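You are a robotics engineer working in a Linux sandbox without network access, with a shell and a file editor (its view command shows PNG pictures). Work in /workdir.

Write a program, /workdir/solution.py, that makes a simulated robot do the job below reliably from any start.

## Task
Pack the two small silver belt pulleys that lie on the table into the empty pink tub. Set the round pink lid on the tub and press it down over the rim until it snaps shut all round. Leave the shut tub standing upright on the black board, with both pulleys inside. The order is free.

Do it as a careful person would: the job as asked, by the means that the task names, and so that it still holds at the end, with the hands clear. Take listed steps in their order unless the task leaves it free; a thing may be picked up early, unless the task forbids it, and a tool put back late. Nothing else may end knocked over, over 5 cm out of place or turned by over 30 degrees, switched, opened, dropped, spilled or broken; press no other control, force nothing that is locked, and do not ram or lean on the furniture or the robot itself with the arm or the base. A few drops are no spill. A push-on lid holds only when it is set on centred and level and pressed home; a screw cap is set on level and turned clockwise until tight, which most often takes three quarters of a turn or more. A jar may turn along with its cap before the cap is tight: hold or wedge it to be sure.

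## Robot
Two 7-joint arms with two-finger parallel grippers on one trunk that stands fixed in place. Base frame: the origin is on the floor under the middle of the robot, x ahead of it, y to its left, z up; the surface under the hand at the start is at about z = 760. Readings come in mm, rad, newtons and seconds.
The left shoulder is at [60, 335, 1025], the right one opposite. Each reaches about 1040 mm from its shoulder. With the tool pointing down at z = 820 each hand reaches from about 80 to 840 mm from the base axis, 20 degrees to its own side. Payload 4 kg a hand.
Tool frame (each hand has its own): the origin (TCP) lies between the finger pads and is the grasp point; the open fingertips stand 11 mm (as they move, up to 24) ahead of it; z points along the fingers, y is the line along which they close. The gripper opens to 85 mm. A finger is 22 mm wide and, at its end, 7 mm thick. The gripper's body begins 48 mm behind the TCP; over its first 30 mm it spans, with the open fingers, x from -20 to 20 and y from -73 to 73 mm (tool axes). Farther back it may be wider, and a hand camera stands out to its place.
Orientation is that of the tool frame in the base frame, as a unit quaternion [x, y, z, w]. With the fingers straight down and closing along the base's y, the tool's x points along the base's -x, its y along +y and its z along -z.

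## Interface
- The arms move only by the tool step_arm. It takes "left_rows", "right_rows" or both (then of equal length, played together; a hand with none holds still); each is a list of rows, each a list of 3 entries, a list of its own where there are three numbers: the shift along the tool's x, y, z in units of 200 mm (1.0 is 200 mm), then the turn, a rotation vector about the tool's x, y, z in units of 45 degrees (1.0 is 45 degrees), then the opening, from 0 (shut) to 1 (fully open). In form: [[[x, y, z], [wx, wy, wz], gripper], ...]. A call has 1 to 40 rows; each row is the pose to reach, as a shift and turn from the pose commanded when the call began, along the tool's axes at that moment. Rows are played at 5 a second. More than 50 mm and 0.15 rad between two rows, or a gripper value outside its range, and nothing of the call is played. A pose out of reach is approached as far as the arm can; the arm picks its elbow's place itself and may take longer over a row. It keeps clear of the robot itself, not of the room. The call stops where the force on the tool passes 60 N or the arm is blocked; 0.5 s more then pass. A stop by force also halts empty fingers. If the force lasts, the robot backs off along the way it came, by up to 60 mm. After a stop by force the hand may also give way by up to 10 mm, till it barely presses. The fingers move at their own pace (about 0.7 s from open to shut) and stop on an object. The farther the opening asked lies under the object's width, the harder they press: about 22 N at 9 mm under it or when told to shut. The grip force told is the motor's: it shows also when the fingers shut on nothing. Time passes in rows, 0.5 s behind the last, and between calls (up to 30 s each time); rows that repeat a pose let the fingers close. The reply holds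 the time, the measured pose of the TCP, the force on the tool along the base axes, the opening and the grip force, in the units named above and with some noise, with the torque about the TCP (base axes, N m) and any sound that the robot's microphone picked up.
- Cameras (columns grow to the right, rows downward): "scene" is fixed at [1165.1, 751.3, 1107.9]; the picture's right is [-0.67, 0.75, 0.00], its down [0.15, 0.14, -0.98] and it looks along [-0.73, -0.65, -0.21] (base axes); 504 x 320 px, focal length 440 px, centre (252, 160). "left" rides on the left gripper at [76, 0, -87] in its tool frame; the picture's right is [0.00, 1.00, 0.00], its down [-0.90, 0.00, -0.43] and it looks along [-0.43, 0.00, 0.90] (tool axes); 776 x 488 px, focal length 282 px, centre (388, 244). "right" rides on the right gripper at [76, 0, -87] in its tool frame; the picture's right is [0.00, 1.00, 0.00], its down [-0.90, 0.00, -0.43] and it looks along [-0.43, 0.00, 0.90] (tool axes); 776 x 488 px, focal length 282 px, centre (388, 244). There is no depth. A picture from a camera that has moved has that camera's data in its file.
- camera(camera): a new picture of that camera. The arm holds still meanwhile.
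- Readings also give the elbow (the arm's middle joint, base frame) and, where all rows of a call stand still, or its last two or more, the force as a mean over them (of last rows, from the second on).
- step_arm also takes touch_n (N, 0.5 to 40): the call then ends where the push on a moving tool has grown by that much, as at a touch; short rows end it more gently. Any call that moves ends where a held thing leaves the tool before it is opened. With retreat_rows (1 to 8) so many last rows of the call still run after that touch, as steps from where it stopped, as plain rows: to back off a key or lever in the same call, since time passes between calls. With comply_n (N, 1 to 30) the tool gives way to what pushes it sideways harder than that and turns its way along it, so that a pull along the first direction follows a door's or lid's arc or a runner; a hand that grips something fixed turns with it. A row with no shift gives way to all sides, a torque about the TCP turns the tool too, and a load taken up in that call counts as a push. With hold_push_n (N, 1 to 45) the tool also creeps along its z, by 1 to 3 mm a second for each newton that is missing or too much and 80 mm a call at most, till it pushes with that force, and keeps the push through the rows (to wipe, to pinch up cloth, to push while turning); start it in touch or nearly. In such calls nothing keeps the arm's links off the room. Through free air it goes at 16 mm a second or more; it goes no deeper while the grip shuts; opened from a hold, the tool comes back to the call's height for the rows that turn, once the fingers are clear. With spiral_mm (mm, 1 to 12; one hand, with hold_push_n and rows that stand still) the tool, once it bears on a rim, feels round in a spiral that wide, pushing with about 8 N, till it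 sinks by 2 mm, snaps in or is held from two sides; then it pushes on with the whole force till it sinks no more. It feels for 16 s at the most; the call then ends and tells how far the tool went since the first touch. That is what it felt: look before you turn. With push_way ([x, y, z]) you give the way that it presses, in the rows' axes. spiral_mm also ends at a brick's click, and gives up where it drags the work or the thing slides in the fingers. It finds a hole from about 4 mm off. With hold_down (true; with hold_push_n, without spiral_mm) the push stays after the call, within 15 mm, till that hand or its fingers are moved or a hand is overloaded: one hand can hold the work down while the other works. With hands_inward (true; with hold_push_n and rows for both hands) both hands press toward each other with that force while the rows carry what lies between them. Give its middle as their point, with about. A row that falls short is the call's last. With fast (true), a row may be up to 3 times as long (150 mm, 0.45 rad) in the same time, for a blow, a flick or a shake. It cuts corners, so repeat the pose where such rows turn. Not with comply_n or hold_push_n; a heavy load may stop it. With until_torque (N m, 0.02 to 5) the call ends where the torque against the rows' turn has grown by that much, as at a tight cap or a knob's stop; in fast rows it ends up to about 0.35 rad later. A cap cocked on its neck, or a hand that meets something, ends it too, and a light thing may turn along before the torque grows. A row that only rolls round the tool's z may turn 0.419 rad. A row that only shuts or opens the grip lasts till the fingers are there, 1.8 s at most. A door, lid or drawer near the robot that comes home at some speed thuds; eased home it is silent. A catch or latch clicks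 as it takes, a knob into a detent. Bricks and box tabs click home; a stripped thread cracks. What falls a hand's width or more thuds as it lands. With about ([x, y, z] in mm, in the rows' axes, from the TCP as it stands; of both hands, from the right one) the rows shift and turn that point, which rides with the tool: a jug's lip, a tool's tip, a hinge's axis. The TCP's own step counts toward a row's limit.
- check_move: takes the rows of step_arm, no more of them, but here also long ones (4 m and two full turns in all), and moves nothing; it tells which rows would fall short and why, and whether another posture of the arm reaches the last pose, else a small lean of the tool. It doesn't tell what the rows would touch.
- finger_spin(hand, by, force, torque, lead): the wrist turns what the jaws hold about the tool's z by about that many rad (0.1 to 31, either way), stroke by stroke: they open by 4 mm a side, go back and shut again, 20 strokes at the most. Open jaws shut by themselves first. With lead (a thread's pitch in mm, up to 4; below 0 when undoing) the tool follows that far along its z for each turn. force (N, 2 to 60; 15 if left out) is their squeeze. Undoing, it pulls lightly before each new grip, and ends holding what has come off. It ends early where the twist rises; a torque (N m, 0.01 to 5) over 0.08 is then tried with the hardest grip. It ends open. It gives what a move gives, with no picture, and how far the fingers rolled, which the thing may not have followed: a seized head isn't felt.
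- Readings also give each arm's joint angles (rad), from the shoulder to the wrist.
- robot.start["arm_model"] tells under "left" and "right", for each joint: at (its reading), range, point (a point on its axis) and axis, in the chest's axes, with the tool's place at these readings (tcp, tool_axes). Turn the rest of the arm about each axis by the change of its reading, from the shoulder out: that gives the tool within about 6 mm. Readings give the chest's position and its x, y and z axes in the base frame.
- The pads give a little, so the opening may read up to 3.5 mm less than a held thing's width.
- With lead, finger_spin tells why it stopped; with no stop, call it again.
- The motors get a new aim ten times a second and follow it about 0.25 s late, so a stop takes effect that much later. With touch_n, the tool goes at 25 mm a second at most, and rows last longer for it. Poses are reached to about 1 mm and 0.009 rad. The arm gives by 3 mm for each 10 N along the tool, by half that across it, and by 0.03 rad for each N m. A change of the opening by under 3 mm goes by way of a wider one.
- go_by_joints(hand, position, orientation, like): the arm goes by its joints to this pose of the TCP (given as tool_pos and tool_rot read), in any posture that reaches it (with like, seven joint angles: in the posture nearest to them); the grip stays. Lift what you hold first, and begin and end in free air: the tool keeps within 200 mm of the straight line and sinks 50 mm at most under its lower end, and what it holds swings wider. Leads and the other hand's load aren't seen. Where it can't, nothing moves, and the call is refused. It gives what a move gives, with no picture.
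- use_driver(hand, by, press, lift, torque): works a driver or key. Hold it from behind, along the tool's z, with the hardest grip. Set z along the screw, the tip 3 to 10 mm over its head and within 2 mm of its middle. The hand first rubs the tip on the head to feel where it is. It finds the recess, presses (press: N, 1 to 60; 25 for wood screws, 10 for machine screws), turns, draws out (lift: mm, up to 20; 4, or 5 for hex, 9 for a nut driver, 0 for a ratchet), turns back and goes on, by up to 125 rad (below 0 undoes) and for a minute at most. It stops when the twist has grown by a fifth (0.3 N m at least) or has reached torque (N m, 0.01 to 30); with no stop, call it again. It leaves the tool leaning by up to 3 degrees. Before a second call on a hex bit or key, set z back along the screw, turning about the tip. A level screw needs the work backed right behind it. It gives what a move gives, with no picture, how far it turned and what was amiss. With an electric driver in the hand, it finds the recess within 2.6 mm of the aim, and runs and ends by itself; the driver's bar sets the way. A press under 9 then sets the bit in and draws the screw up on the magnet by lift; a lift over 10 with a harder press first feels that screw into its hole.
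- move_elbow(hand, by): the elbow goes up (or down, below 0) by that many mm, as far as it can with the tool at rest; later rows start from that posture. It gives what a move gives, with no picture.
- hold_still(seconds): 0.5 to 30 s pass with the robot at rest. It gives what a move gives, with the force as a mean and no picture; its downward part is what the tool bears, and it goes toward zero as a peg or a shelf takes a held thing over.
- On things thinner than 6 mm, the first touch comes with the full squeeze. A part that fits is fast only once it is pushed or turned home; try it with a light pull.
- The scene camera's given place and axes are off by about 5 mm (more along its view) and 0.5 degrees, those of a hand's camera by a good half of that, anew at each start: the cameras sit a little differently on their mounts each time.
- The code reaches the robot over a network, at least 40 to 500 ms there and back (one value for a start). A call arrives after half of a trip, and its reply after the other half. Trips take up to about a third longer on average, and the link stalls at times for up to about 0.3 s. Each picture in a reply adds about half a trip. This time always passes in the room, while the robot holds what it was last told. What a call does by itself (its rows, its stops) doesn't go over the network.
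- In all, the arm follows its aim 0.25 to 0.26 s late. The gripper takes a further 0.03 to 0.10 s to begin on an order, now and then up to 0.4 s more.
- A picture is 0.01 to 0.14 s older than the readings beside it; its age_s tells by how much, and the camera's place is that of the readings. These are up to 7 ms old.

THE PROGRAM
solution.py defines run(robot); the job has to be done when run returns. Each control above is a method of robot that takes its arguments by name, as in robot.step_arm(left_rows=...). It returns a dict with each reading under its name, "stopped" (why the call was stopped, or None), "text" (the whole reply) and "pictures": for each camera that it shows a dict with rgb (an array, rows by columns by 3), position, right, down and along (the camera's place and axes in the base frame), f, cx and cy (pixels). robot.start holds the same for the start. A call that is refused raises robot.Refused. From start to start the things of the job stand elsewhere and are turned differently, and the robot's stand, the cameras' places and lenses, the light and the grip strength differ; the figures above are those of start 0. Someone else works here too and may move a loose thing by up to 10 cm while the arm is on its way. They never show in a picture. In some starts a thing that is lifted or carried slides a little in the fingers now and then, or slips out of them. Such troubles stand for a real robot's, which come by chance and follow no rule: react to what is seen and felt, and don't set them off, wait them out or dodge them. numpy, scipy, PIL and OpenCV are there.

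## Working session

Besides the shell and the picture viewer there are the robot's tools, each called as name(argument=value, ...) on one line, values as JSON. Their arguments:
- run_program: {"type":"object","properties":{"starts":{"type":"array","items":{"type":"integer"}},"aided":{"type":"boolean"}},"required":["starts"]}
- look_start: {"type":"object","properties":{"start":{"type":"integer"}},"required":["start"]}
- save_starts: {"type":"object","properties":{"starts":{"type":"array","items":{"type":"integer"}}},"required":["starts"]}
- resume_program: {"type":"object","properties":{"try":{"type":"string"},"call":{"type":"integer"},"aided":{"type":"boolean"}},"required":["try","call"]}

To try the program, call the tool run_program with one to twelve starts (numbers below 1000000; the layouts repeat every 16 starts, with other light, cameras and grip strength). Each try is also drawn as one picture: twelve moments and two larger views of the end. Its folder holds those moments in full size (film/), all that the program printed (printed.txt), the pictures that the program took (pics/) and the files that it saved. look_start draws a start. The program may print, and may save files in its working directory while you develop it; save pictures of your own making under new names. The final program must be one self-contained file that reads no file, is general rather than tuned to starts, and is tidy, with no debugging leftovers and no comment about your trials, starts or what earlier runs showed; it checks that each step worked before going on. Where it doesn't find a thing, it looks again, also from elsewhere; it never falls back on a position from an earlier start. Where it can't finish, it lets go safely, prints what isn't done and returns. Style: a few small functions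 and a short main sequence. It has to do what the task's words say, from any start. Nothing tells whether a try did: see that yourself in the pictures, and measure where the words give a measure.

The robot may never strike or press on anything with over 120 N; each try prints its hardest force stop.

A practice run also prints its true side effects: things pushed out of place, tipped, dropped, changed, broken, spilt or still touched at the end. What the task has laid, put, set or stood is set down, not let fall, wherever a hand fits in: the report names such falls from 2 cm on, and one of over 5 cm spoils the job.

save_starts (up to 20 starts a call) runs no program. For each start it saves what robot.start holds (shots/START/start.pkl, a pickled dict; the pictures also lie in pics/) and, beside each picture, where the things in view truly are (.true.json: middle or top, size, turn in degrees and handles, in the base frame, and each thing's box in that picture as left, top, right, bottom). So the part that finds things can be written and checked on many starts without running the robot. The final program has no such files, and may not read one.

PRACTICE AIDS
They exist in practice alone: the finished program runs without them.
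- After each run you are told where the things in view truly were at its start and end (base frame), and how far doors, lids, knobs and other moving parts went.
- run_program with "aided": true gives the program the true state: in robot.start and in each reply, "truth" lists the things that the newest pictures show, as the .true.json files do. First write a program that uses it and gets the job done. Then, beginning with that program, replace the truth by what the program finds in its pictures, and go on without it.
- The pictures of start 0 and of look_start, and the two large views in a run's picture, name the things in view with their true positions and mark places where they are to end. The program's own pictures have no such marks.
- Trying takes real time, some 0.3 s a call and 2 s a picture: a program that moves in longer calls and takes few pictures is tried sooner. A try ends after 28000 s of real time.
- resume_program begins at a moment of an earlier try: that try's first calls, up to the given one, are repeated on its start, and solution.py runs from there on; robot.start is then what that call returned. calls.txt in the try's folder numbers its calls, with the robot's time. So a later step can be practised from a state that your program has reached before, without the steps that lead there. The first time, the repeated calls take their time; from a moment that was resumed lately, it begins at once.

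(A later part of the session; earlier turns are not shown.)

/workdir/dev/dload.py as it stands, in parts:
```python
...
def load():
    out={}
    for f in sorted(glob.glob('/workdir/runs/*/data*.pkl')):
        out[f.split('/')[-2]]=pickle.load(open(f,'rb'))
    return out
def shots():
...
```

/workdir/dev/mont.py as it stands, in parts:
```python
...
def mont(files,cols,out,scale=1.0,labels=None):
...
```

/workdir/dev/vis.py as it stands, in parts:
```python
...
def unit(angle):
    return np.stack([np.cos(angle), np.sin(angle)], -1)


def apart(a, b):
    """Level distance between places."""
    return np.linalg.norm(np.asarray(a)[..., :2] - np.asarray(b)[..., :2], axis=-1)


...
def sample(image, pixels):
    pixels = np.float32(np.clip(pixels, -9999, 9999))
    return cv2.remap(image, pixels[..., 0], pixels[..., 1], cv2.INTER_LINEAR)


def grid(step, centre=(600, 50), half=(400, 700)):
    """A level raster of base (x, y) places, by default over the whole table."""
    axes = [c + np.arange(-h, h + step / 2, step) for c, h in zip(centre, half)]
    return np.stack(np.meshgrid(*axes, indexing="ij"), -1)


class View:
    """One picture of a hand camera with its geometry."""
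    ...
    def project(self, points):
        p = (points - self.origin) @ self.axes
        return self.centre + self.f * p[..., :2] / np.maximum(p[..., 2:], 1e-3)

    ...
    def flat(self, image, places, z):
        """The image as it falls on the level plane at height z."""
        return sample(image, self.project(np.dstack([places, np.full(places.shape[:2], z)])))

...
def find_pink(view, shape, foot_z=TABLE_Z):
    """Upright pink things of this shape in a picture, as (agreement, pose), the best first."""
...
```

```bash
cd /workdir; cat solution.py; cat dev/dload.py dev/mont.py dev/t3.py
```

```text
import time
import numpy as np, cv2
from scipy.spatial.transform import Rotation as Rot

DOWN = Rot.from_quat([0, 1, 0, 0])
def down(yaw=0.0, pitch=0.0):
    return Rot.from_euler('z', yaw) * DOWN * Rot.from_euler('y', pitch)

class Arm:
    def __init__(s, robot, side):
        s.robot, s.side = robot, side
        s.read(robot.start); s.grip = min(1.0, s.width/85)
    def read(s, r):
        s.r = r
        s.pos = np.array(r[s.side+'_tool_pos']); s.rot = Rot.from_quat(r[s.side+'_tool_rot'])
        s.force = np.array(r[s.side+'_force']); s.width = r[s.side+'_gripper_width']
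        s.torque = np.array(r[s.side+'_torque'])
        return r
    def step(s, rows, **k):
        r = s.read(s.robot.step_arm(**{s.side+'_rows': rows}, **k))
        if r["stopped"]: print('  %s t=%.1f'%(s.side[0], r['time']), s.pos, np.round((s.rot*DOWN.inv()).as_euler('xyz',degrees=True),1), 'F', s.force, 'T', s.torque, 'w', s.width, r[s.side+'_gripper_force'], (r['stopped'] or '')[:60], [l for l in r['text'].split('\n') if not l.startswith(('time','left','right','chest','stopped'))])
        return r
    def go(s, pos, rot=None, grip=None, step=35., hold=0, **k):
        rot = s.rot if rot is None else rot
        if grip is not None: s.grip = grip
        d = s.rot.inv().apply(np.array(pos, float)-s.pos); w = (s.rot.inv()*rot).as_rotvec()
        n = int(max(1, np.ceil(np.linalg.norm(d)/step), np.ceil(np.linalg.norm(w)/0.13)))
        rows = [[list(d*t/200), list(w*t/(np.pi/4)), s.grip] for t in list(np.arange(1, n+1)/n)+[1]*hold]
        return s.step(rows, **k)
    def shift(s, d, step=10., hold=0, **k):
        return s.go(s.pos+np.array(d), step=step, hold=hold, **k)
    def fingers(s, g, n=1):
        s.grip = g
        return s.step([[[0,0,0],[0,0,0],g]]*n)
    def look(s):
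        return s.robot.camera(camera=s.side)
def truth(r, name):
    t = r['truth']; t = t['things'] if isinstance(t, dict) else t
    return [o for o in t if o['name']==name]
def tip(w): return 11+np.sqrt(57.5**2-(w/2-5.7)**2)-44
def where(robot, name, cam='right'):
    r = robot.camera(camera=cam); o = truth(r, name); print(name, [(x['centre'],x['tilt'],x['foot_top_z']) for x in o]); return [np.array(x['centre']) for x in o]
import pickle
def run(robot):
    L, R = Arm(robot,'left'), Arm(robot,'right')
    data=[]
    def snap(a, tag):
        r=a.look(); p=r['pictures'][a.side]
        data.append(dict(tag=tag, side=a.side, pic=p, pos=a.pos.copy(), rot=a.rot.as_quat(), width=a.width, truth=r['truth']))
        return r
    def at(r,name,old,say=False):
        t=truth(r,name)
        if not t: return old
        o=min(t, key=lambda q:np.linalg.norm(q['centre']-old))
        if say: print(name, o['centre'], o['tilt'], 'moved', round(np.linalg.norm((o['centre']-old)[:2])))
        return np.array(o['centre'])
    def go(a,pos,yaw=180,**k): a.go(pos, down(np.radians(yaw)), **k)
    tub = np.array(truth(robot.start,'pink tub')[0]['centre']); lid = np.array(truth(robot.start,'pink tub lid')[0]['centre'])
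    pul = [np.array(o['centre']) for o in truth(robot.start,'belt pulley')]
    home={'left':[500,280,1100],'right':[500,-280,1100]}
    for a in (L,R): a.read(robot.go_by_joints(hand=a.side, position=home[a.side], orientation=list(down(np.pi).as_quat()), like=[0,0.4,0,1.3,0,1.45,0]))
    for p in pul:
        a = L if p[1]>0 else R
        go(a,[p[0],p[1],900],grip=45/85); p=at(snap(a,'pulley'),'belt pulley',p)
        go(a,[p[0],p[1],790]); a.fingers(0); go(a,[p[0],p[1],900]); q=np.array([p[0]*.5+240,p[1]*.8+np.sign(p[1])*30,768])
        go(a,[q[0],q[1],875]); a.go([q[0],q[1],875],down(np.pi,0.25)); a.fingers(0.5,4)
        go(a,[q[0],q[1],950]); p=at(snap(a,'lying'),'belt pulley',q,True)
        go(a,[p[0],p[1],900]); p=at(snap(a,'lying'),'belt pulley',p,True)
        go(a,[p[0],p[1],860],120); p=at(snap(a,'lying'),'belt pulley',p)
        go(a,[p[0],p[1],900]); go(a,home[a.side],grip=1)
    for a in (L,R): snap(a,'survey')
    for k in range(2):
        go(R,[lid[0],lid[1],880]); lid=at(snap(R,'lid'),'pink tub lid',lid)
        go(R,[lid[0],lid[1],800]); go(R,[lid[0],lid[1],777]); R.fingers(0); snap(R,'heldlid'); go(R,[lid[0],lid[1],865]); snap(R,'heldlid')
        if k: 
            go(R,[tub[0]-70,tub[1],865]); tub=at(snap(R,'lidtub'),'pink tub',tub); go(R,[tub[0],tub[1]-45,865]); lid=np.array([tub[0],tub[1]-45,765])
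        R.fingers(1,4); R.shift([0,0,60],step=30); lid=at(snap(R,'fallen'),'pink tub lid',lid,True)
    go(R,[tub[0],tub[1],900]); tub=at(snap(R,'tub'),'pink tub',tub,True)
    for h in (30,60):
        go(R,[tub[0],tub[1],830]); R.fingers(0); go(R,[tub[0],tub[1],830+h]); snap(R,'heldtub'); R.go(R.pos,down(np.pi,0.12)); R.fingers(1,4); go(R,[tub[0],tub[1],930]); tub=at(snap(R,'fallen'),'pink tub',tub,True); go(R,[tub[0],tub[1],900])
    pickle.dump(data,open('data2.pkl','wb'))
import pickle,glob,json,numpy as np,cv2
def load():
    out={}
    for f in sorted(glob.glob('/workdir/runs/*/data*.pkl')):
        out[f.split('/')[-2]]=pickle.load(open(f,'rb'))
    return out
def shots():
    out=[]
    for d in sorted(glob.glob('/workdir/shots/*'),key=lambda s:int(s.split('/')[-1])):
        s=pickle.load(open(d+'/start.pkl','rb'))
        for side in ('left','right'):
            tr={}
            for c in ('left','right','scene'):
                for o in json.load(open(f'{d}/pics/000_{c}.true.json'))['things']: tr[(o['name'],tuple(o['centre']))]=o
            out.append(dict(tag='start'+d.split('/')[-1],side=side,pic=s['pictures'][side],pos=np.array(s[side+'_tool_pos']),rot=s[side+'_tool_rot'],width=85.,truth=list(tr.values())))
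    return out
import sys,cv2,numpy as np
def mont(files,cols,out,scale=1.0,labels=None):
    ims=[cv2.imread(f) if isinstance(f,str) else f for f in files]
    h=max(i.shape[0] for i in ims); w=max(i.shape[1] for i in ims)
    rows=(len(ims)+cols-1)//cols
    M=np.zeros((rows*h,cols*w,3),np.uint8)
    for k,i in enumerate(ims):
        i=i.copy()
        lab=labels[k] if labels else (files[k][-28:] if isinstance(files[k],str) else str(k))
        cv2.putText(i,lab,(3,14),0,0.45,(0,255,255),1)
        M[k//cols*h:k//cols*h+i.shape[0],k%cols*w:k%cols*w+i.shape[1]]=i
    if scale!=1: M=cv2.resize(M,None,fx=scale,fy=scale,interpolation=cv2.INTER_AREA if scale<1 else cv2.INTER_CUBIC)
    cv2.imwrite(out,M)
if __name__=='__main__':
    mont(sys.argv[4:],int(sys.argv[2]),sys.argv[1],float(sys.argv[3]))
import sys,time; sys.path.insert(0,'dev')
from dload import *; from vis import *; from mont import mont
np.set_printoptions(precision=1,suppress=True,linewidth=200)
D=load(); D['shots']=shots()
def mk(x,m=np.zeros(6)): return View(x['pic'],x['pos'],Rotation.from_quat(x['rot']),x['width'],m)
def tr(x,n): return [np.array(o['centre']) for o in x['truth'] if o['name']==n]
def crop(x,c,half=40):
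    g=np.linspace(-half,half,100); P=np.stack(np.broadcast_arrays(c[0]+g[:,None],c[1]+g[None],771),-1)
    return sample(x['pic']['rgb'],mk(x).project(P))[...,::-1].copy()
ims=[];lab=[];n=0;errs=[];stats=[]
t0=time.time()
for k,d in D.items():
    for i,x in enumerate(d):
        if x['tag'] not in('survey','pulley','lying','board') and k!='shots': continue
        v=mk(x); f=find_pulleys(v); T=tr(x,'belt pulley')
        f=[q for q in f if min(apart(q[1],s) for s in SHOULDERS.values())<740]
        for t in T:
            ring=t+np.c_[unit(np.arange(8)*np.pi/4)*16,np.full(8,4)]
            if sample(v.free,v.project(ring)[None]).min()<1 : continue
            n+=1; m=[q for q in f if apart(q[1],t)<10]
            if m: errs.append(apart(m[0][1],t)); q=m[0][2]; stats.append([m[0][0],q['short'],q['long'],q['area'],q['rgb'][2]/max(q['rgb'][:2]),min(q['rgb'][:2])/q['rgb'][2]])
            else: ims.append(crop(x,t)); lab.append('miss '+x['tag'][:7]); print('miss',k,i,x['tag'],t,round(apart(t,v.origin)))
        for q in f:
            if all(apart(q[1],t)>10 for t in T): ims.append(crop(x,q[1])); lab.append('FP %.1f'%q[0]); print('FP',k,i,q[1],'%.1f'%q[0],np.array([q[2]['short'],q[2]['long'],q[2]['area'],*q[2]['rgb'],*q[2]['ground']]))
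print(n,len(errs),np.percentile(errs,[50,95,100]),time.time()-t0); np.set_printoptions(precision=2); print(np.percentile(stats,[0,3,50,97,100],axis=0))
mont(ims,14,'dev/m1.png',1,lab)
```

View /workdir/start0/pics/000_scene.png

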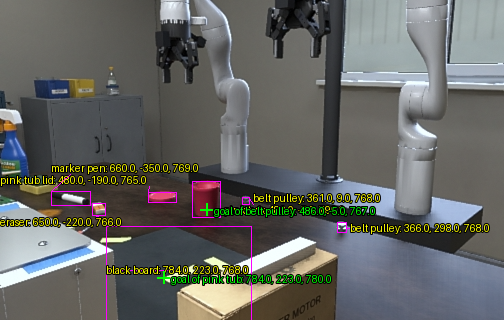

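```bash
cd /workdir; cat > dev/t4.py <<'EOF'
import sys,time; sys.path.insert(0,'dev')
from dload import *; from vis import *; from mont import mont
D=load()
ims=[];lab=[]
for k,d in D.items():
    print(k,[x['tag']+x['side'][0] for x in d])
    for x in d:
        if x['tag'] in('board',) or (x['tag']=='survey' and x['side']=='left'): ims.append(x['pic']['rgb'][...,::-1].copy()); lab.append(k+x['tag']+str(x['pos'].round()))
mont(ims,4,'dev/m1.png',0.55,lab)
print([o for o in D['008_start0'][0]['truth']])
EOF
python dev/t4.py
```

```text
007_start2 ['surveyl', 'surveyr', 'boardl', 'call', 'call', 'call', 'call', 'pulleyl', 'pulleyl', 'calr', 'calr', 'calr', 'calr', 'pulleyr', 'pulleyr', 'lidr', 'lidr']
008_start0 ['surveyl', 'surveyr', 'boardl', 'call', 'call', 'call', 'call', 'pulleyl', 'pulleyl', 'pulleyl', 'pulleyl', 'calr', 'calr', 'calr', 'calr', 'lidr', 'lidr']
008_start11 ['surveyl', 'surveyr', 'boardl', 'pulleyl', 'pulleyl', 'pulleyl', 'pulleyl', 'calr', 'calr', 'calr', 'calr', 'lidr']
008_start4 ['surveyl', 'surveyr', 'boardl', 'call', 'call', 'call', 'call', 'pulleyl', 'pulleyl', 'pulleyl', 'pulleyl', 'calr', 'calr', 'calr', 'calr', 'lidr', 'lidr']
008_start5 ['surveyl', 'surveyr', 'boardl', 'call', 'call', 'call', 'call', 'pulleyl', 'pulleyl', 'pulleyl', 'pulleyl', 'calr', 'calr', 'calr', 'calr', 'lidr']
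008_start7 ['surveyl', 'surveyr', 'boardl', 'call', 'call', 'call', 'call', 'pulleyl', 'pulleyl', 'pulleyl', 'calr', 'calr', 'calr', 'calr', 'lidr', 'lidr']
008_start9 ['surveyl', 'surveyr', 'boardl', 'call', 'call', 'call', 'call', 'pulleyl', 'pulleyl', 'pulleyl', 'pulleyl', 'calr', 'calr', 'calr', 'calr', 'lidr', 'lidr']
009_start10 ['pulleyl', 'lyingl', 'lyingl', 'lyingl', 'pulleyr', 'lyingr', 'lyingr', 'lyingr', 'surveyl', 'surveyr', 'lidr', 'heldlidr', 'heldlidr', 'fallenr', 'lidr', 'heldlidr', 'heldlidr', 'lidtubr', 'fallenr', 'tubr', 'heldtubr', 'fallenr', 'heldtubr', 'fallenr']
009_start15 ['pulleyr', 'lyingr', 'lyingr', 'lyingr', 'pulleyl', 'lyingl', 'lyingl', 'lyingl', 'surveyl', 'surveyr', 'lidr', 'heldlidr', 'heldlidr', 'fallenr', 'lidr', 'heldlidr', 'heldlidr', 'lidtubr', 'fallenr', 'tubr', 'heldtubr', 'fallenr', 'heldtubr', 'fallenr']
009_start2 ['pulleyl', 'lyingl', 'lyingl', 'lyingl', 'pulleyr', 'lyingr', 'lyingr', 'lyingr', 'surveyl', 'surveyr', 'lidr', 'heldlidr', 'heldlidr', 'fallenr', 'lidr', 'heldlidr', 'heldlidr', 'lidtubr', 'fallenr', 'tubr', 'heldtubr', 'fallenr', 'heldtubr', 'fallenr']
[{'name': 'belt pulley', 'centre': [361.0, 9.0, 768.0], 'size': [18.0, 18.0, 16.0], 'yaw': 162.0, 'tilt': 0, 'foot_top_z': [760.0, 776.0]}, {'name': 'pink tub', 'centre': [486.0, -5.0, 796.0], 'size': [66.0, 66.0, 72.0], 'yaw': -159.0, 'tilt': 0, 'foot_top_z': [760.0, 832.0]}, {'name': 'belt pulley', 'centre': [366.0, 298.0, 768.0], 'size': [18.0, 18.0, 16.0], 'yaw': -169.0, 'tilt': 0, 'foot_top_z': [760.0, 776.0]}, {'name': 'black board', 'centre': [784.0, 223.0, 768.0], 'size': [378.0, 312.0, 17.0], 'yaw': -92.0, 'tilt': 0, 'foot_top_z': [760.0, 777.0]}, {'name': 'pink tub lid', 'centre': [480.0, -190.0, 765.0], 'size': [74.0, 74.0, 10.0], 'yaw': -90.0, 'tilt': 0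, 'foot_top_z': [760.0, 769.0]}, {'name': 'eraser', 'centre': [650.0, -220.0, 766.0], 'size': [62.0, 22.0, 12.0], 'yaw': -110.0, 'tilt': 0, 'foot_top_z': [760.0, 772.0]}, {'name': 'yellow sticky flag', 'centre': [685.0, 248.0, 777.0], 'size': [56.0, 21.0, 0.0], 'yaw': 85.0, 'tilt': 0, 'foot_top_z': [777.0, 777.0]}, {'name': 'marker pen', 'centre': [660.0, -350.0, 769.0], 'size': [135.0, 20.0, 18.0], 'yaw': -78.0, 'tilt': 0, 'foot_top_z': [760.0, 778.0]}, {'name': 'white block', 'centre': [785.0, 456.0, 883.0], 'corners': [[844.0, 466.0, 883.0], [727.0, 471.0, 883.0], [726.0, 446.0, 883.0], [843.0, 442.0, 883.0]], 'top_z': 891.0}, {'name': 'yellow sticky flag', 'centre': [749.0, 231.0, 779.0], 'size': [63.0, 20.0, 4.0], 'yaw': 178.0, 'tilt': 0, 'foot_top_z': [776.0, 782.0]}, {'name': 'cardboard box lid', 'centre': [811.0, 454.0, 874.0], 'handles': [[900.0, 450.0, 874.0]], 'moves': 'turns', 'axis': [-0.05, -1.0, 0.0], 'pivot': [709.0, 459.0, 874.0], 'now': -0.0, 'shut_open': [0.0, 150.0]}, {'name': 'sponge', 'centre': [670.0, -520.0, 776.0], 'corners': [[706.0, -560.0, 763.0], [693.0, -472.0, 763.0], [634.0, -480.0, 777.0], [646.0, -569.0, 789.0]], 'top_z': 792.0}]
```

View /workdir/dev/m1.png

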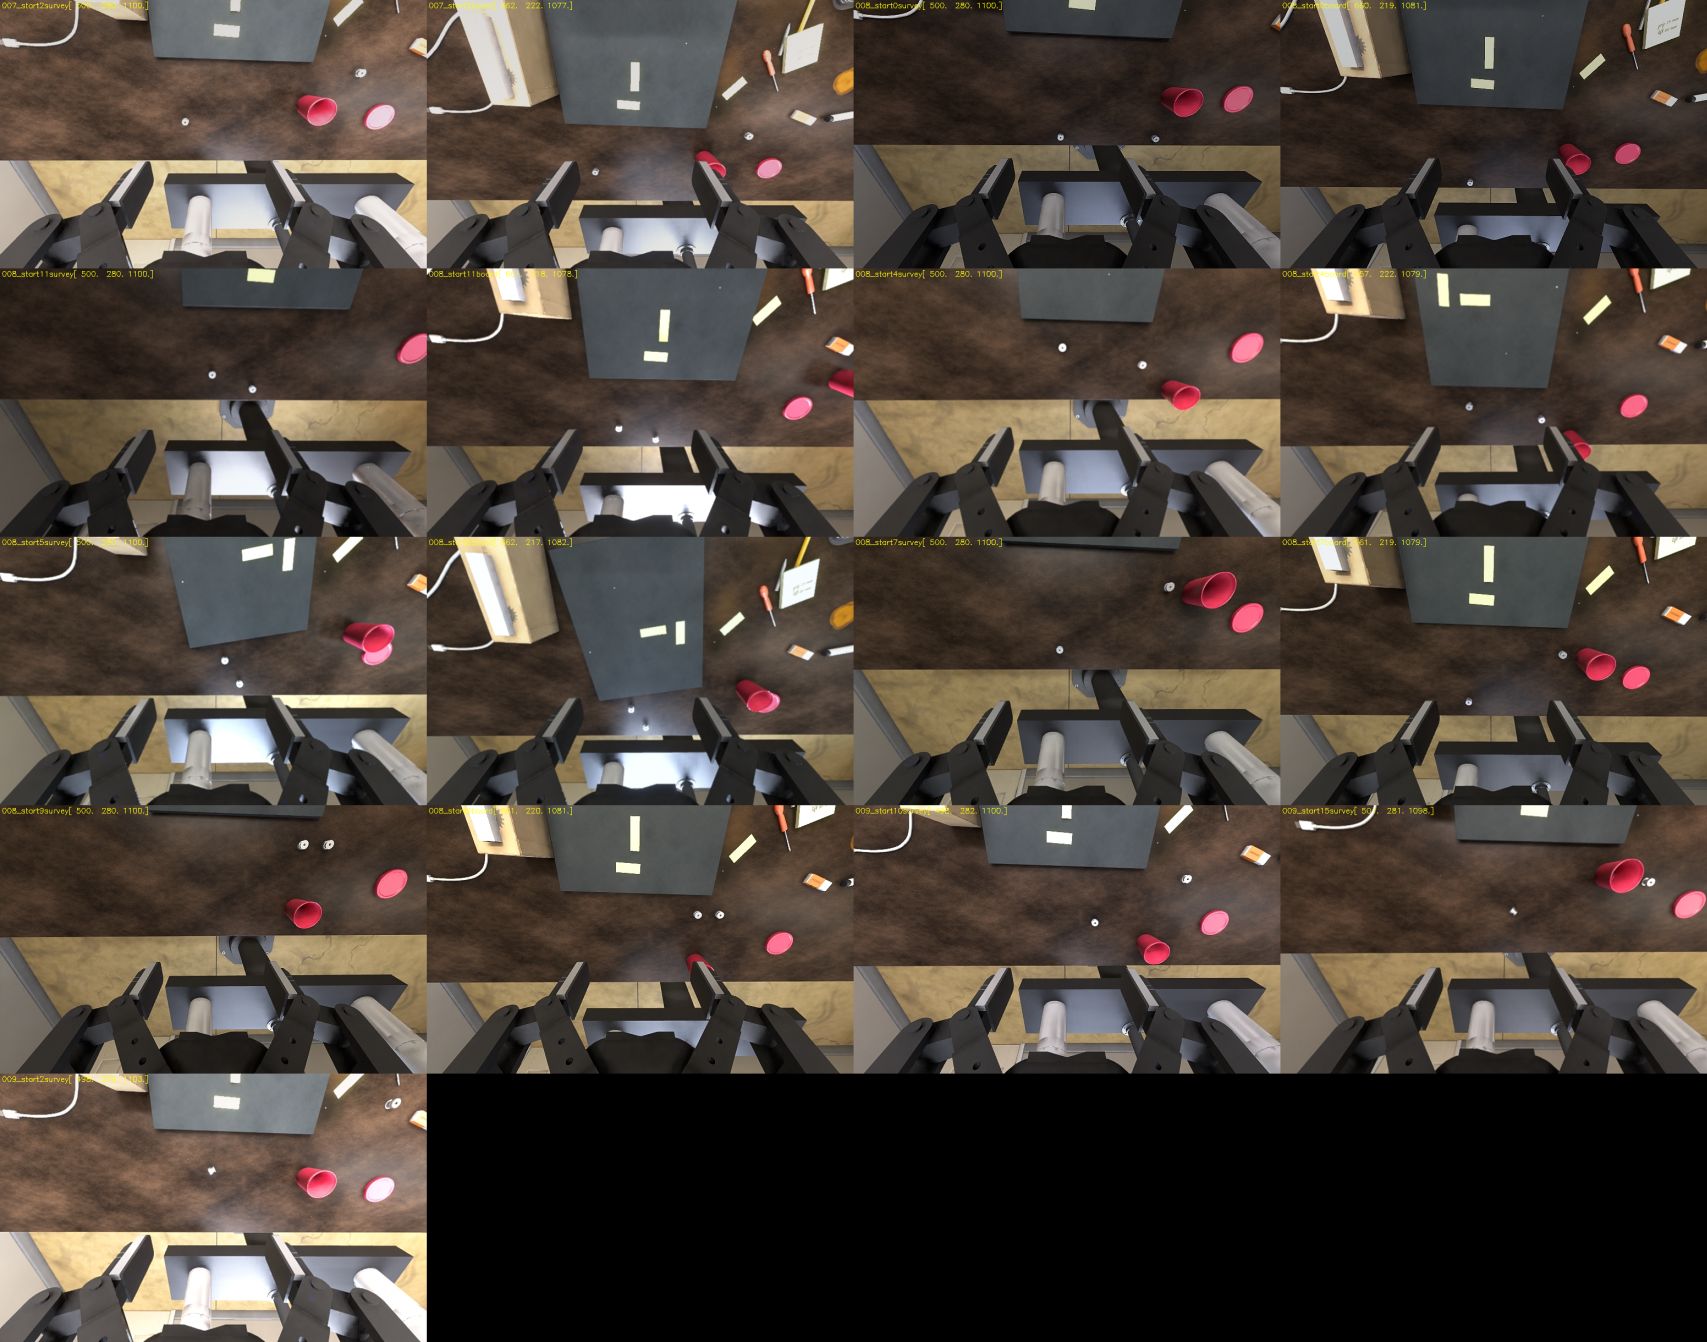

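```bash
cd /workdir; cat > dev/t5.py <<'EOF'
import sys,time; sys.path.insert(0,'dev')
from dload import *; from vis import *; from mont import mont
np.set_printoptions(precision=1,suppress=True,linewidth=200)
D=load(); D['shots']=shots()
def mk(x,m=np.zeros(6)): return View(x['pic'],x['pos'],Rotation.from_quat(x['rot']),x['width'],m)
def tr(x,n): return [o for o in x['truth'] if o['name']==n]
t0=time.time()
for k,d in D.items():
    for i,x in enumerate(d):
        if x['tag'] not in('survey','board','lid','tub','fallen') and k!='shots': continue
        v=mk(x); s=''
        for name,shape in (('pink tub',TUB),('pink tub lid',LID)):
            f=find_pink(v,shape); T=tr(x,name)
            s+=' | '+name[-3:]+(' tilt%d'%T[0]['tilt'] if T and T[0]['tilt'] else '')+' '
            if T:
                c=np.array(T[0]['centre']); ring=c+np.c_[unit(np.arange(8)*np.pi/4)*33,np.zeros(8)]
                s+='vis%.1f '%sample(v.free,v.project(ring)[None]).mean()
            for a,p in f[:2]:
                if a>0.3: s+='%.2f(%s) '%(a,'%.0f'%apart(p,T[0]['centre']) if T else '-')
        print(k,x['tag'],x['side'][0],s)
print(time.time()-t0)
EOF
python dev/t5.py
```

```text
007_start2 survey l  | tub vis1.0 0.98(2) 0.98(2)  | lid vis1.0 1.00(3) 0.43(166) 
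007_start2 survey r  | tub vis1.0 0.98(3) 0.97(4)  | lid vis1.0 1.00(3) 0.39(222) 
007_start2 board l  | tub vis0.1 0.32(147)  | lid vis1.0 1.00(6) 
007_start2 lid r  | tub vis1.0 0.87(2)  | lid vis1.0 1.00(2) 0.31(298) 
007_start2 lid r  | tub vis0.0  | lid vis1.0 1.00(2) 
008_start0 survey l  | tub vis1.0 0.83(3) 0.33(107)  | lid vis1.0 0.72(3) 0.57(135) 
008_start0 survey r  | tub vis1.0 1.00(10) 1.00(10)  | lid vis1.0 1.00(8) 0.49(246) 
008_start0 board l  | tub vis0.6 0.64(3) 0.63(2)  | lid vis1.0 0.61(149) 0.59(4) 
008_start0 lid r  | tub vis1.0 0.98(10) 0.96(10)  | lid vis1.0 1.00(5) 0.33(199) 
008_start0 lid r  | tub vis0.1  | lid vis1.0 0.92(4) 
008_start11 survey l  | tub vis0.0  | lid vis0.8 0.91(4) 
008_start11 survey r  | tub vis1.0 1.00(5) 0.49(108)  | lid vis1.0 1.00(5) 0.38(124) 
008_start11 board l  | tub vis0.4  | lid vis1.0 0.95(4) 
008_start11 lid r  | tub vis1.0 1.00(4)  | lid vis1.0 1.00(5) 
008_start4 survey l  | tub vis1.0 0.77(5) 0.31(147)  | lid vis1.0 0.96(6) 0.56(185) 
008_start4 survey r  | tub vis1.0 0.98(7) 0.97(7)  | lid vis1.0 1.00(6) 0.63(248) 
008_start4 board l  | tub vis0.1 0.32(173)  | lid vis1.0 0.87(5) 
008_start4 lid r  | tub vis0.4  | lid vis1.0 1.00(6) 
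008_start4 lid r  | tub vis0.0  | lid vis1.0 1.00(6) 
008_start5 survey l  | tub vis1.0 0.78(1) 0.77(1)  | lid vis1.0 0.62(1) 0.50(46) 
008_start5 survey r  | tub vis1.0 0.99(3) 0.40(105)  | lid vis1.0 1.00(3) 0.44(125) 
008_start5 board l  | tub vis1.0 0.75(1) 0.74(1)  | lid vis1.0 0.57(1) 
008_start5 lid r  | tub vis1.0 1.00(2)  | lid vis1.0 1.00(2) 0.32(113) 
008_start7 survey l  | tub vis1.0 0.98(3) 0.98(3)  | lid vis1.0 0.97(4) 0.62(116) 
008_start7 survey r  | tub vis1.0 1.00(5) 1.00(5)  | lid vis1.0 1.00(3) 0.47(218) 
008_start7 board l  | tub vis1.0 0.97(4) 0.33(95)  | lid vis1.0 0.88(4) 0.51(114) 
008_start7 lid r  | tub vis1.0 0.98(5)  | lid vis1.0 1.00(2) 
008_start7 lid r  | tub vis0.0  | lid vis1.0 0.75(2) 
008_start9 survey l  | tub vis1.0 0.59(8) 0.31(168)  | lid vis1.0 0.67(221) 0.56(11) 
008_start9 survey r  | tub vis1.0 1.00(5) 1.00(5)  | lid vis1.0 0.95(4) 0.54(316) 
008_start9 board l  | tub vis0.4 0.32(189)  | lid vis1.0 0.53(9) 
008_start9 lid r  | tub vis1.0 1.00(5) 1.00(5)  | lid vis1.0 0.87(2) 0.38(366) 
008_start9 lid r  | tub vis0.0  | lid vis1.0 0.72(2) 
009_start10 survey l  | tub vis1.0 0.96(4) 0.96(4)  | lid vis1.0 0.97(3) 0.49(175) 
009_start10 survey r  | tub vis1.0 1.00(2) 1.00(2)  | lid vis1.0 1.00(3) 0.55(262) 
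009_start10 lid r  | tub vis1.0 0.99(3) 0.99(3)  | lid vis1.0 1.00(4) 0.31(200) 
009_start10 fallen r  | tub vis1.0 1.00(3) 1.00(3)  | lid vis1.0 1.00(4) 0.35(266) 
009_start10 lid r  | tub vis1.0 0.99(3) 0.99(3)  | lid vis1.0 1.00(4) 
009_start10 fallen r  | tub vis1.0 1.00(4)  | lid tilt180 vis1.0 1.00(4) 
009_start10 tub r  | tub vis1.0 1.00(4)  | lid tilt180 vis1.0 1.00(5) 0.32(106) 
009_start10 fallen r  | tub tilt84 vis1.0  | lid tilt180 vis1.0 1.00(4) 0.33(101) 
009_start10 fallen r  | tub tilt84 vis1.0 0.34(18)  | lid tilt180 vis1.0 1.00(4) 0.38(110) 
009_start15 survey l  | tub vis1.0 0.97(5) 0.97(5)  | lid vis1.0 0.95(7) 0.53(200) 
009_start15 survey r  | tub vis1.0 1.00(8) 1.00(8)  | lid vis1.0 1.00(4) 0.51(313) 
009_start15 lid r  | tub vis0.1  | lid vis1.0 1.00(3) 
009_start15 fallen r  | tub vis0.6  | lid vis1.0 1.00(3) 0.37(275) 
009_start15 lid r  | tub vis0.0  | lid vis1.0 0.97(3) 
009_start15 fallen r  | tub vis1.0 1.00(4) 0.38(102)  | lid tilt161 vis1.0 0.66(3) 0.35(143) 
009_start15 tub r  | tub vis1.0 0.93(3) 0.35(87)  | lid tilt161 vis1.0 0.53(4) 0.35(119) 
009_start15 fallen r  | tub tilt63 vis1.0 0.38(95) 0.36(16)  | lid tilt161 vis1.0 0.54(4) 0.32(132) 
009_start15 fallen r  | tub tilt84 vis1.0 0.51(7) 0.41(78)  | lid tilt161 vis0.9 0.40(6) 0.37(113) 
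009_start2 survey l  | tub vis1.0 0.98(2) 0.98(2)  | lid vis1.0 1.00(3) 0.39(166) 
009_start2 survey r  | tub vis1.0 0.95(3) 0.94(3)  | lid vis1.0 1.00(3) 0.42(268) 
009_start2 lid r  | tub vis0.8  | lid vis1.0 1.00(2) 
009_start2 fallen r  | tub vis1.0 0.95(3) 0.95(3)  | lid vis1.0 1.00(3) 
009_start2 lid r  | tub vis0.8 0.66(2)  | lid vis1.0 1.00(3) 
009_start2 fallen r  | tub vis1.0 1.00(2)  | lid tilt180 vis1.0 1.00(4) 
009_start2 tub r  | tub vis1.0 1.00(2)  | lid tilt180 vis1.0 1.00(4) 
009_start2 fallen r  | tub tilt84 vis1.0 0.32(2)  | lid tilt180 vis1.0 1.00(4) 
009_start2 fallen r  | tub tilt84 vis1.0  | lid tilt180 vis0.8 1.00(4) 0.39(132) 
shots start0 l  | tub vis1.0 0.86(2) 0.32(130)  | lid vis1.0 0.74(2) 0.67(154) 
shots start0 r  | tub vis1.0 0.91(3) 0.49(191)  | lid vis1.0 1.00(6) 
shots start1 l  | tub vis0.8 0.78(3) 0.36(264)  | lid vis1.0 1.00(7) 
shots start1 r  | tub vis0.8 0.83(3) 0.38(300)  | lid vis1.0 1.00(1) 0.44(366) 
shots start2 l  | tub vis1.0 0.97(6) 0.97(6)  | lid vis1.0 0.97(7) 0.38(163) 
shots start2 r  | tub vis1.0 0.99(4) 0.46(196)  | lid vis1.0 1.00(3) 
shots start3 l  | tub vis1.0 0.98(2) 0.97(2)  | lid vis0.2 0.48(148) 
shots start3 r  | tub vis1.0 0.87(2) 0.42(179)  | lid vis1.0 1.00(3) 
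shots start4 l  | tub vis1.0 0.95(3) 0.95(3)  | lid vis1.0 0.91(3) 0.52(153) 
shots start4 r  | tub vis1.0 1.00(6) 0.42(187)  | lid vis1.0 1.00(6) 0.38(241) 
shots start5 l  | tub vis1.0 0.87(7) 0.87(7)  | lid vis1.0 0.81(8) 0.39(83) 
shots start5 r  | tub vis1.0 1.00(4) 0.47(109)  | lid vis1.0 1.00(4) 0.33(113) 
shots start6 l  | tub vis1.0 0.93(3) 0.34(188)  | lid vis1.0 0.97(3) 0.44(223) 
shots start6 r  | tub vis1.0 0.90(1) 0.37(234)  | lid vis1.0 1.00(1) 0.43(275) 
shots start7 l  | tub vis0.8 0.87(7) 0.39(135)  | lid vis1.0 0.88(155) 0.83(8) 
shots start7 r  | tub vis1.0 0.87(2) 0.48(184)  | lid vis1.0 1.00(2) 0.37(219) 
shots start8 l  | tub vis1.0 0.97(3) 0.97(3)  | lid vis1.0 1.00(3) 0.54(251) 
shots start8 r  | tub vis0.1  | lid vis1.0 0.96(1) 
shots start9 l  | tub vis1.0 0.67(5)  | lid vis1.0 0.67(6) 0.60(216) 
shots start9 r  | tub vis1.0 0.98(4) 0.36(231)  | lid vis1.0 1.00(3) 
shots start10 l  | tub vis1.0 0.97(4) 0.39(144)  | lid vis1.0 0.96(5) 0.47(164) 
shots start10 r  | tub vis1.0 0.98(4) 0.48(183)  | lid vis1.0 1.00(3) 0.41(217) 
shots start11 l  | tub vis1.0 0.80(7) 0.80(7)  | lid vis1.0 0.97(6) 0.43(209) 
shots start11 r  | tub vis1.0 0.97(4) 0.97(4)  | lid vis1.0 1.00(4) 0.34(125) 
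shots start12 l  | tub vis1.0 0.71(10) 0.70(10)  | lid vis1.0 0.81(8) 0.44(178) 
shots start12 r  | tub vis1.0 0.90(1) 0.38(118)  | lid vis1.0 0.85(1) 0.33(133) 
shots start13 l  | tub vis1.0 0.89(3)  | lid vis0.4 0.60(5) 0.53(280) 
shots start13 r  | tub vis1.0 0.94(3) 0.93(3)  | lid vis1.0 1.00(4) 0.39(364) 
shots start14 l  | tub vis1.0 0.97(2) 0.36(100)  | lid vis1.0 0.93(2) 0.57(117) 
shots start14 r  | tub vis1.0 0.91(5) 0.36(147)  | lid vis1.0 1.00(5) 0.38(179) 
shots start15 l  | tub vis1.0 0.88(6) 0.31(195)  | lid vis1.0 0.79(243) 0.75(8) 
shots start15 r  | tub vis1.0 0.88(1) 0.35(250)  | lid vis1.0 1.00(5) 0.48(293) 
88.37716579437256
```

```bash
cd /workdir; for s in 2 10 15; do cat runs/009_start$s/printed.txt | cut -c1-220; echo; done; python - <<'EOF'
import sys; sys.path.insert(0,'dev')
from dload import *; from mont import mont
D=load(); ims=[];lab=[]
for k in ('009_start10','009_start15','009_start2'):
    for x in D[k][-5:]:
        ims.append(x['pic']['rgb'][...,::-1].copy()); lab.append(x['tag']+str(x['pos'].round())+str([ (o['tilt'],o['centre'][2]) for o in x['truth'] if o['name']=='pink tub']))
mont(ims,5,'dev/m1.png',0.45,lab)
EOF
```

```text
belt pulley [486.0, 281.0, 768.0] 90 moved 50
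belt pulley [486.0, 281.0, 768.0] 90 moved 0
belt pulley [634.0, -126.0, 768.0] 180 moved 124
belt pulley [634.0, -126.0, 768.0] 180 moved 0
pink tub lid [431.0, -190.0, 765.0] 0 moved 1
pink tub lid [461.0, -104.0, 765.0] 180 moved 82
pink tub [465.0, 23.0, 796.0] 0 moved 0
pink tub [524.0, 25.0, 789.0] 84 moved 59
  r t=125.2 [525.4  22.7 867.2] [  0.   -0.5 179.8] F [ 0.5 -0.3  0.6] T [-0.01  0.    0.  ] w 0.0 28.5 stopped in row 2 (right hand): the held thing left the tool; []
pink tub [527.0, 25.0, 789.0] 84 moved 3

belt pulley [434.0, 203.0, 768.0] 0 moved 12
belt pulley [434.0, 203.0, 768.0] 0 moved 0
belt pulley [548.0, -19.0, 768.0] 0 moved 35
belt pulley [548.0, -19.0, 768.0] 0 moved 0
pink tub lid [428.0, -138.0, 765.0] 0 moved 3
pink tub lid [373.0, -63.0, 765.0] 180 moved 62
pink tub [368.0, 44.0, 796.0] 0 moved 0
pink tub [440.0, 10.0, 789.0] 84 moved 80
  r t=105.8 [439.2   8.6 864.6] [-1.000e-01 -2.000e-01 -1.798e+02] F [-0.6  0.1  0.5] T [ 0.01  0.01 -0.01] w 0.0 35.7 stopped in row 2 (right hand): the held thing left the tool; []
pink tub [447.0, 28.0, 789.0] 84 moved 19

belt pulley [540.0, -105.0, 768.0] 180 moved 48
belt pulley [540.0, -105.0, 768.0] 180 moved 0
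belt pulley [468.0, 231.0, 768.0] 90 moved 23
belt pulley [468.0, 231.0, 768.0] 90 moved 0
pink tub lid [481.0, -245.0, 765.0] 0 moved 5
pink tub lid [553.0, -123.0, 776.0] 161 moved 82
pink tub [557.0, 4.0, 796.0] 0 moved 0
pink tub [596.0, 4.0, 798.0] 63 moved 39
  r t=102.2 [596.8   2.3 883.8] [ 1.000e-01 -2.000e-01 -1.797e+02] F [ 0.9  0.4 -0.5] T [0.02 0.01 0.02] w 0.0 31.7 stopped in row 2 (right hand): the held thing left the tool; []
pink tub [512.0, -45.0, 789.0] 84 moved 97
```

View /workdir/dev/m1.png

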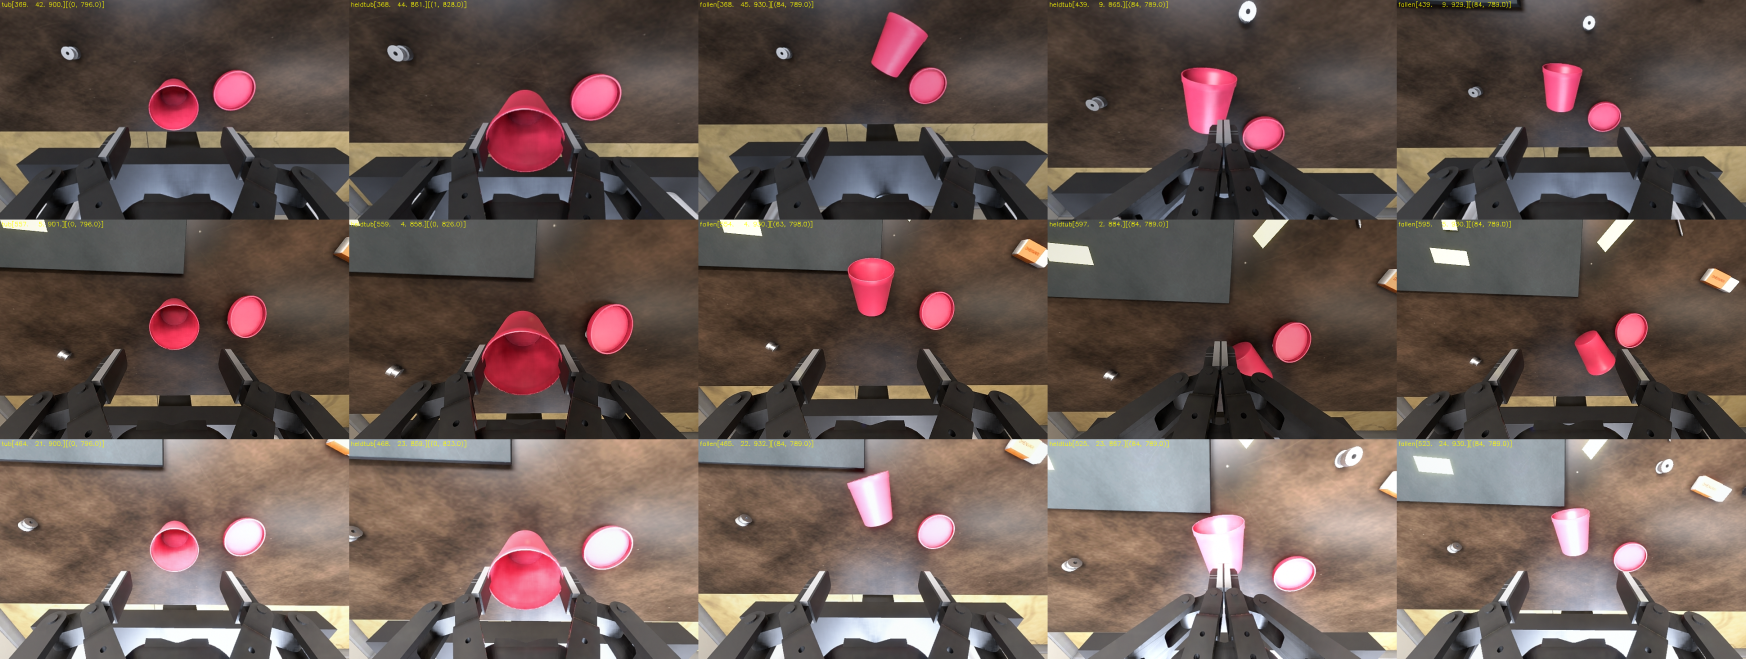

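```bash
cd /workdir; cat > dev/t6.py <<'EOF'
import sys,time; sys.path.insert(0,'dev')
from dload import *; from vis import *; from mont import mont
np.set_printoptions(precision=2,suppress=True,linewidth=200)
D=load()
def mk(x,m=np.zeros(6)): return View(x['pic'],x['pos'],Rotation.from_quat(x['rot']),x['width'],m)
def tr(x,n): return [o for o in x['truth'] if o['name']==n]
ims=[];lab=[]
P=grid(3)
for k,d in D.items():
    if not k.startswith(('007','008')): continue
    for x in d[:3]:
        v=mk(x); rgb=v.flat(cv2.GaussianBlur(v.rgb,(0,0),1.2),P,777)+4
        free=v.flat(v.free,P,777)>0.99
        tint=np.log(rgb[...,0]/rgb[...,1])
        b=tr(d[2],'black board')[0]; c=np.array(b['centre'][:2]); a=np.radians(b['yaw'])
        u=(P-c)@unit(a); w=(P-c)@unit(a+np.pi/2)
        inb=(abs(u)<180)&(abs(w)<147)&free; tab=~((abs(u)<200)&(abs(w)<166))&free&(P[...,0]>400)&(P[...,0]<640)
        if inb.sum()>50: print(k,x['tag'],x['side'][0],'board',np.percentile(tint[inb],[2,50,90]),np.median(rgb[inb],0).round(),'table',np.percentile(tint[tab],[1,5,50,90]),np.median(rgb[tab],0).round(),'all',np.median(tint[free]).round(2))
        im=cv2.applyColorMap(np.uint8(np.clip((tint+0.3)/0.8,0,1)*255),cv2.COLORMAP_JET)*np.uint8(free[...,None])
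        ims.append(im[::-1,::-1].copy()); lab.append(k+x['tag'])
mont(ims,6,'dev/m1.png',0.62,lab)
EOF
python dev/t6.py
```

```text
007_start2 survey l board [-0.06 -0.05 -0.03] [116. 121. 124.] table [0.04 0.13 0.24 0.26] [104.  81.  68.] all 0.21
007_start2 survey r board [-0.09 -0.08 -0.07] [133. 143. 150.] table [-0.43  0.01  0.2   0.24] [125. 102.  90.] all 0.17
007_start2 board l board [-0.06 -0.05 -0.04] [ 94.  99. 102.] table [0.02 0.07 0.22 0.26] [89. 72. 61.] all 0.17
008_start0 survey l board [-0.07 -0.05 -0.04] [60. 63. 67.] table [0.13 0.16 0.24 0.27] [50. 39. 33.] all 0.2
008_start0 survey r board [-0.07 -0.05 -0.05] [82. 86. 90.] table [0.07 0.11 0.22 0.25] [70. 56. 49.] all 0.18
008_start0 board l board [-0.08 -0.06 -0.04] [58. 62. 65.] table [0.06 0.09 0.24 0.27] [49. 39. 34.] all 0.18
008_start11 survey l board [-0.08 -0.07 -0.06] [66. 71. 75.] table [0.13 0.16 0.23 0.26] [58. 47. 40.] all 0.19
008_start11 survey r board [-0.08 -0.06 -0.05] [72. 76. 81.] table [0.13 0.17 0.25 0.29] [69. 53. 46.] all 0.2
008_start11 board l board [-0.08 -0.06 -0.05] [83. 88. 93.] table [0.04 0.07 0.23 0.26] [78. 63. 55.] all 0.18
008_start4 survey l board [-0.05 -0.04 -0.03] [87. 90. 90.] table [0.14 0.17 0.24 0.26] [75. 59. 48.] all 0.18
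008_start4 survey r board [-0.09 -0.08 -0.07] [60. 65. 66.] table [0.08 0.11 0.21 0.24] [55. 45. 38.] all 0.14
008_start4 board l board [-0.06 -0.04 -0.02] [76. 79. 79.] table [0.08 0.11 0.24 0.27] [67. 53. 44.] all 0.18
008_start5 survey l board [-0.12 -0.1  -0.08] [ 87.  96. 101.] table [0.01 0.11 0.19 0.23] [78. 64. 55.] all 0.15
008_start5 survey r board [-0.08 -0.06 -0.05] [69. 74. 76.] table [-0.48  0.03  0.21  0.26] [73. 59. 51.] all 0.19
008_start5 board l board [-0.12 -0.1  -0.08] [78. 87. 93.] table [-0.04  0.01  0.19  0.23] [73. 59. 52.] all 0.12
008_start7 board l board [-0.08 -0.06 -0.05] [75. 80. 79.] table [0.05 0.08 0.23 0.25] [64. 51. 42.] all 0.18
008_start9 board l board [-0.05 -0.03 -0.02] [87. 89. 87.] table [0.09 0.11 0.24 0.27] [74. 59. 48.] all 0.19
```

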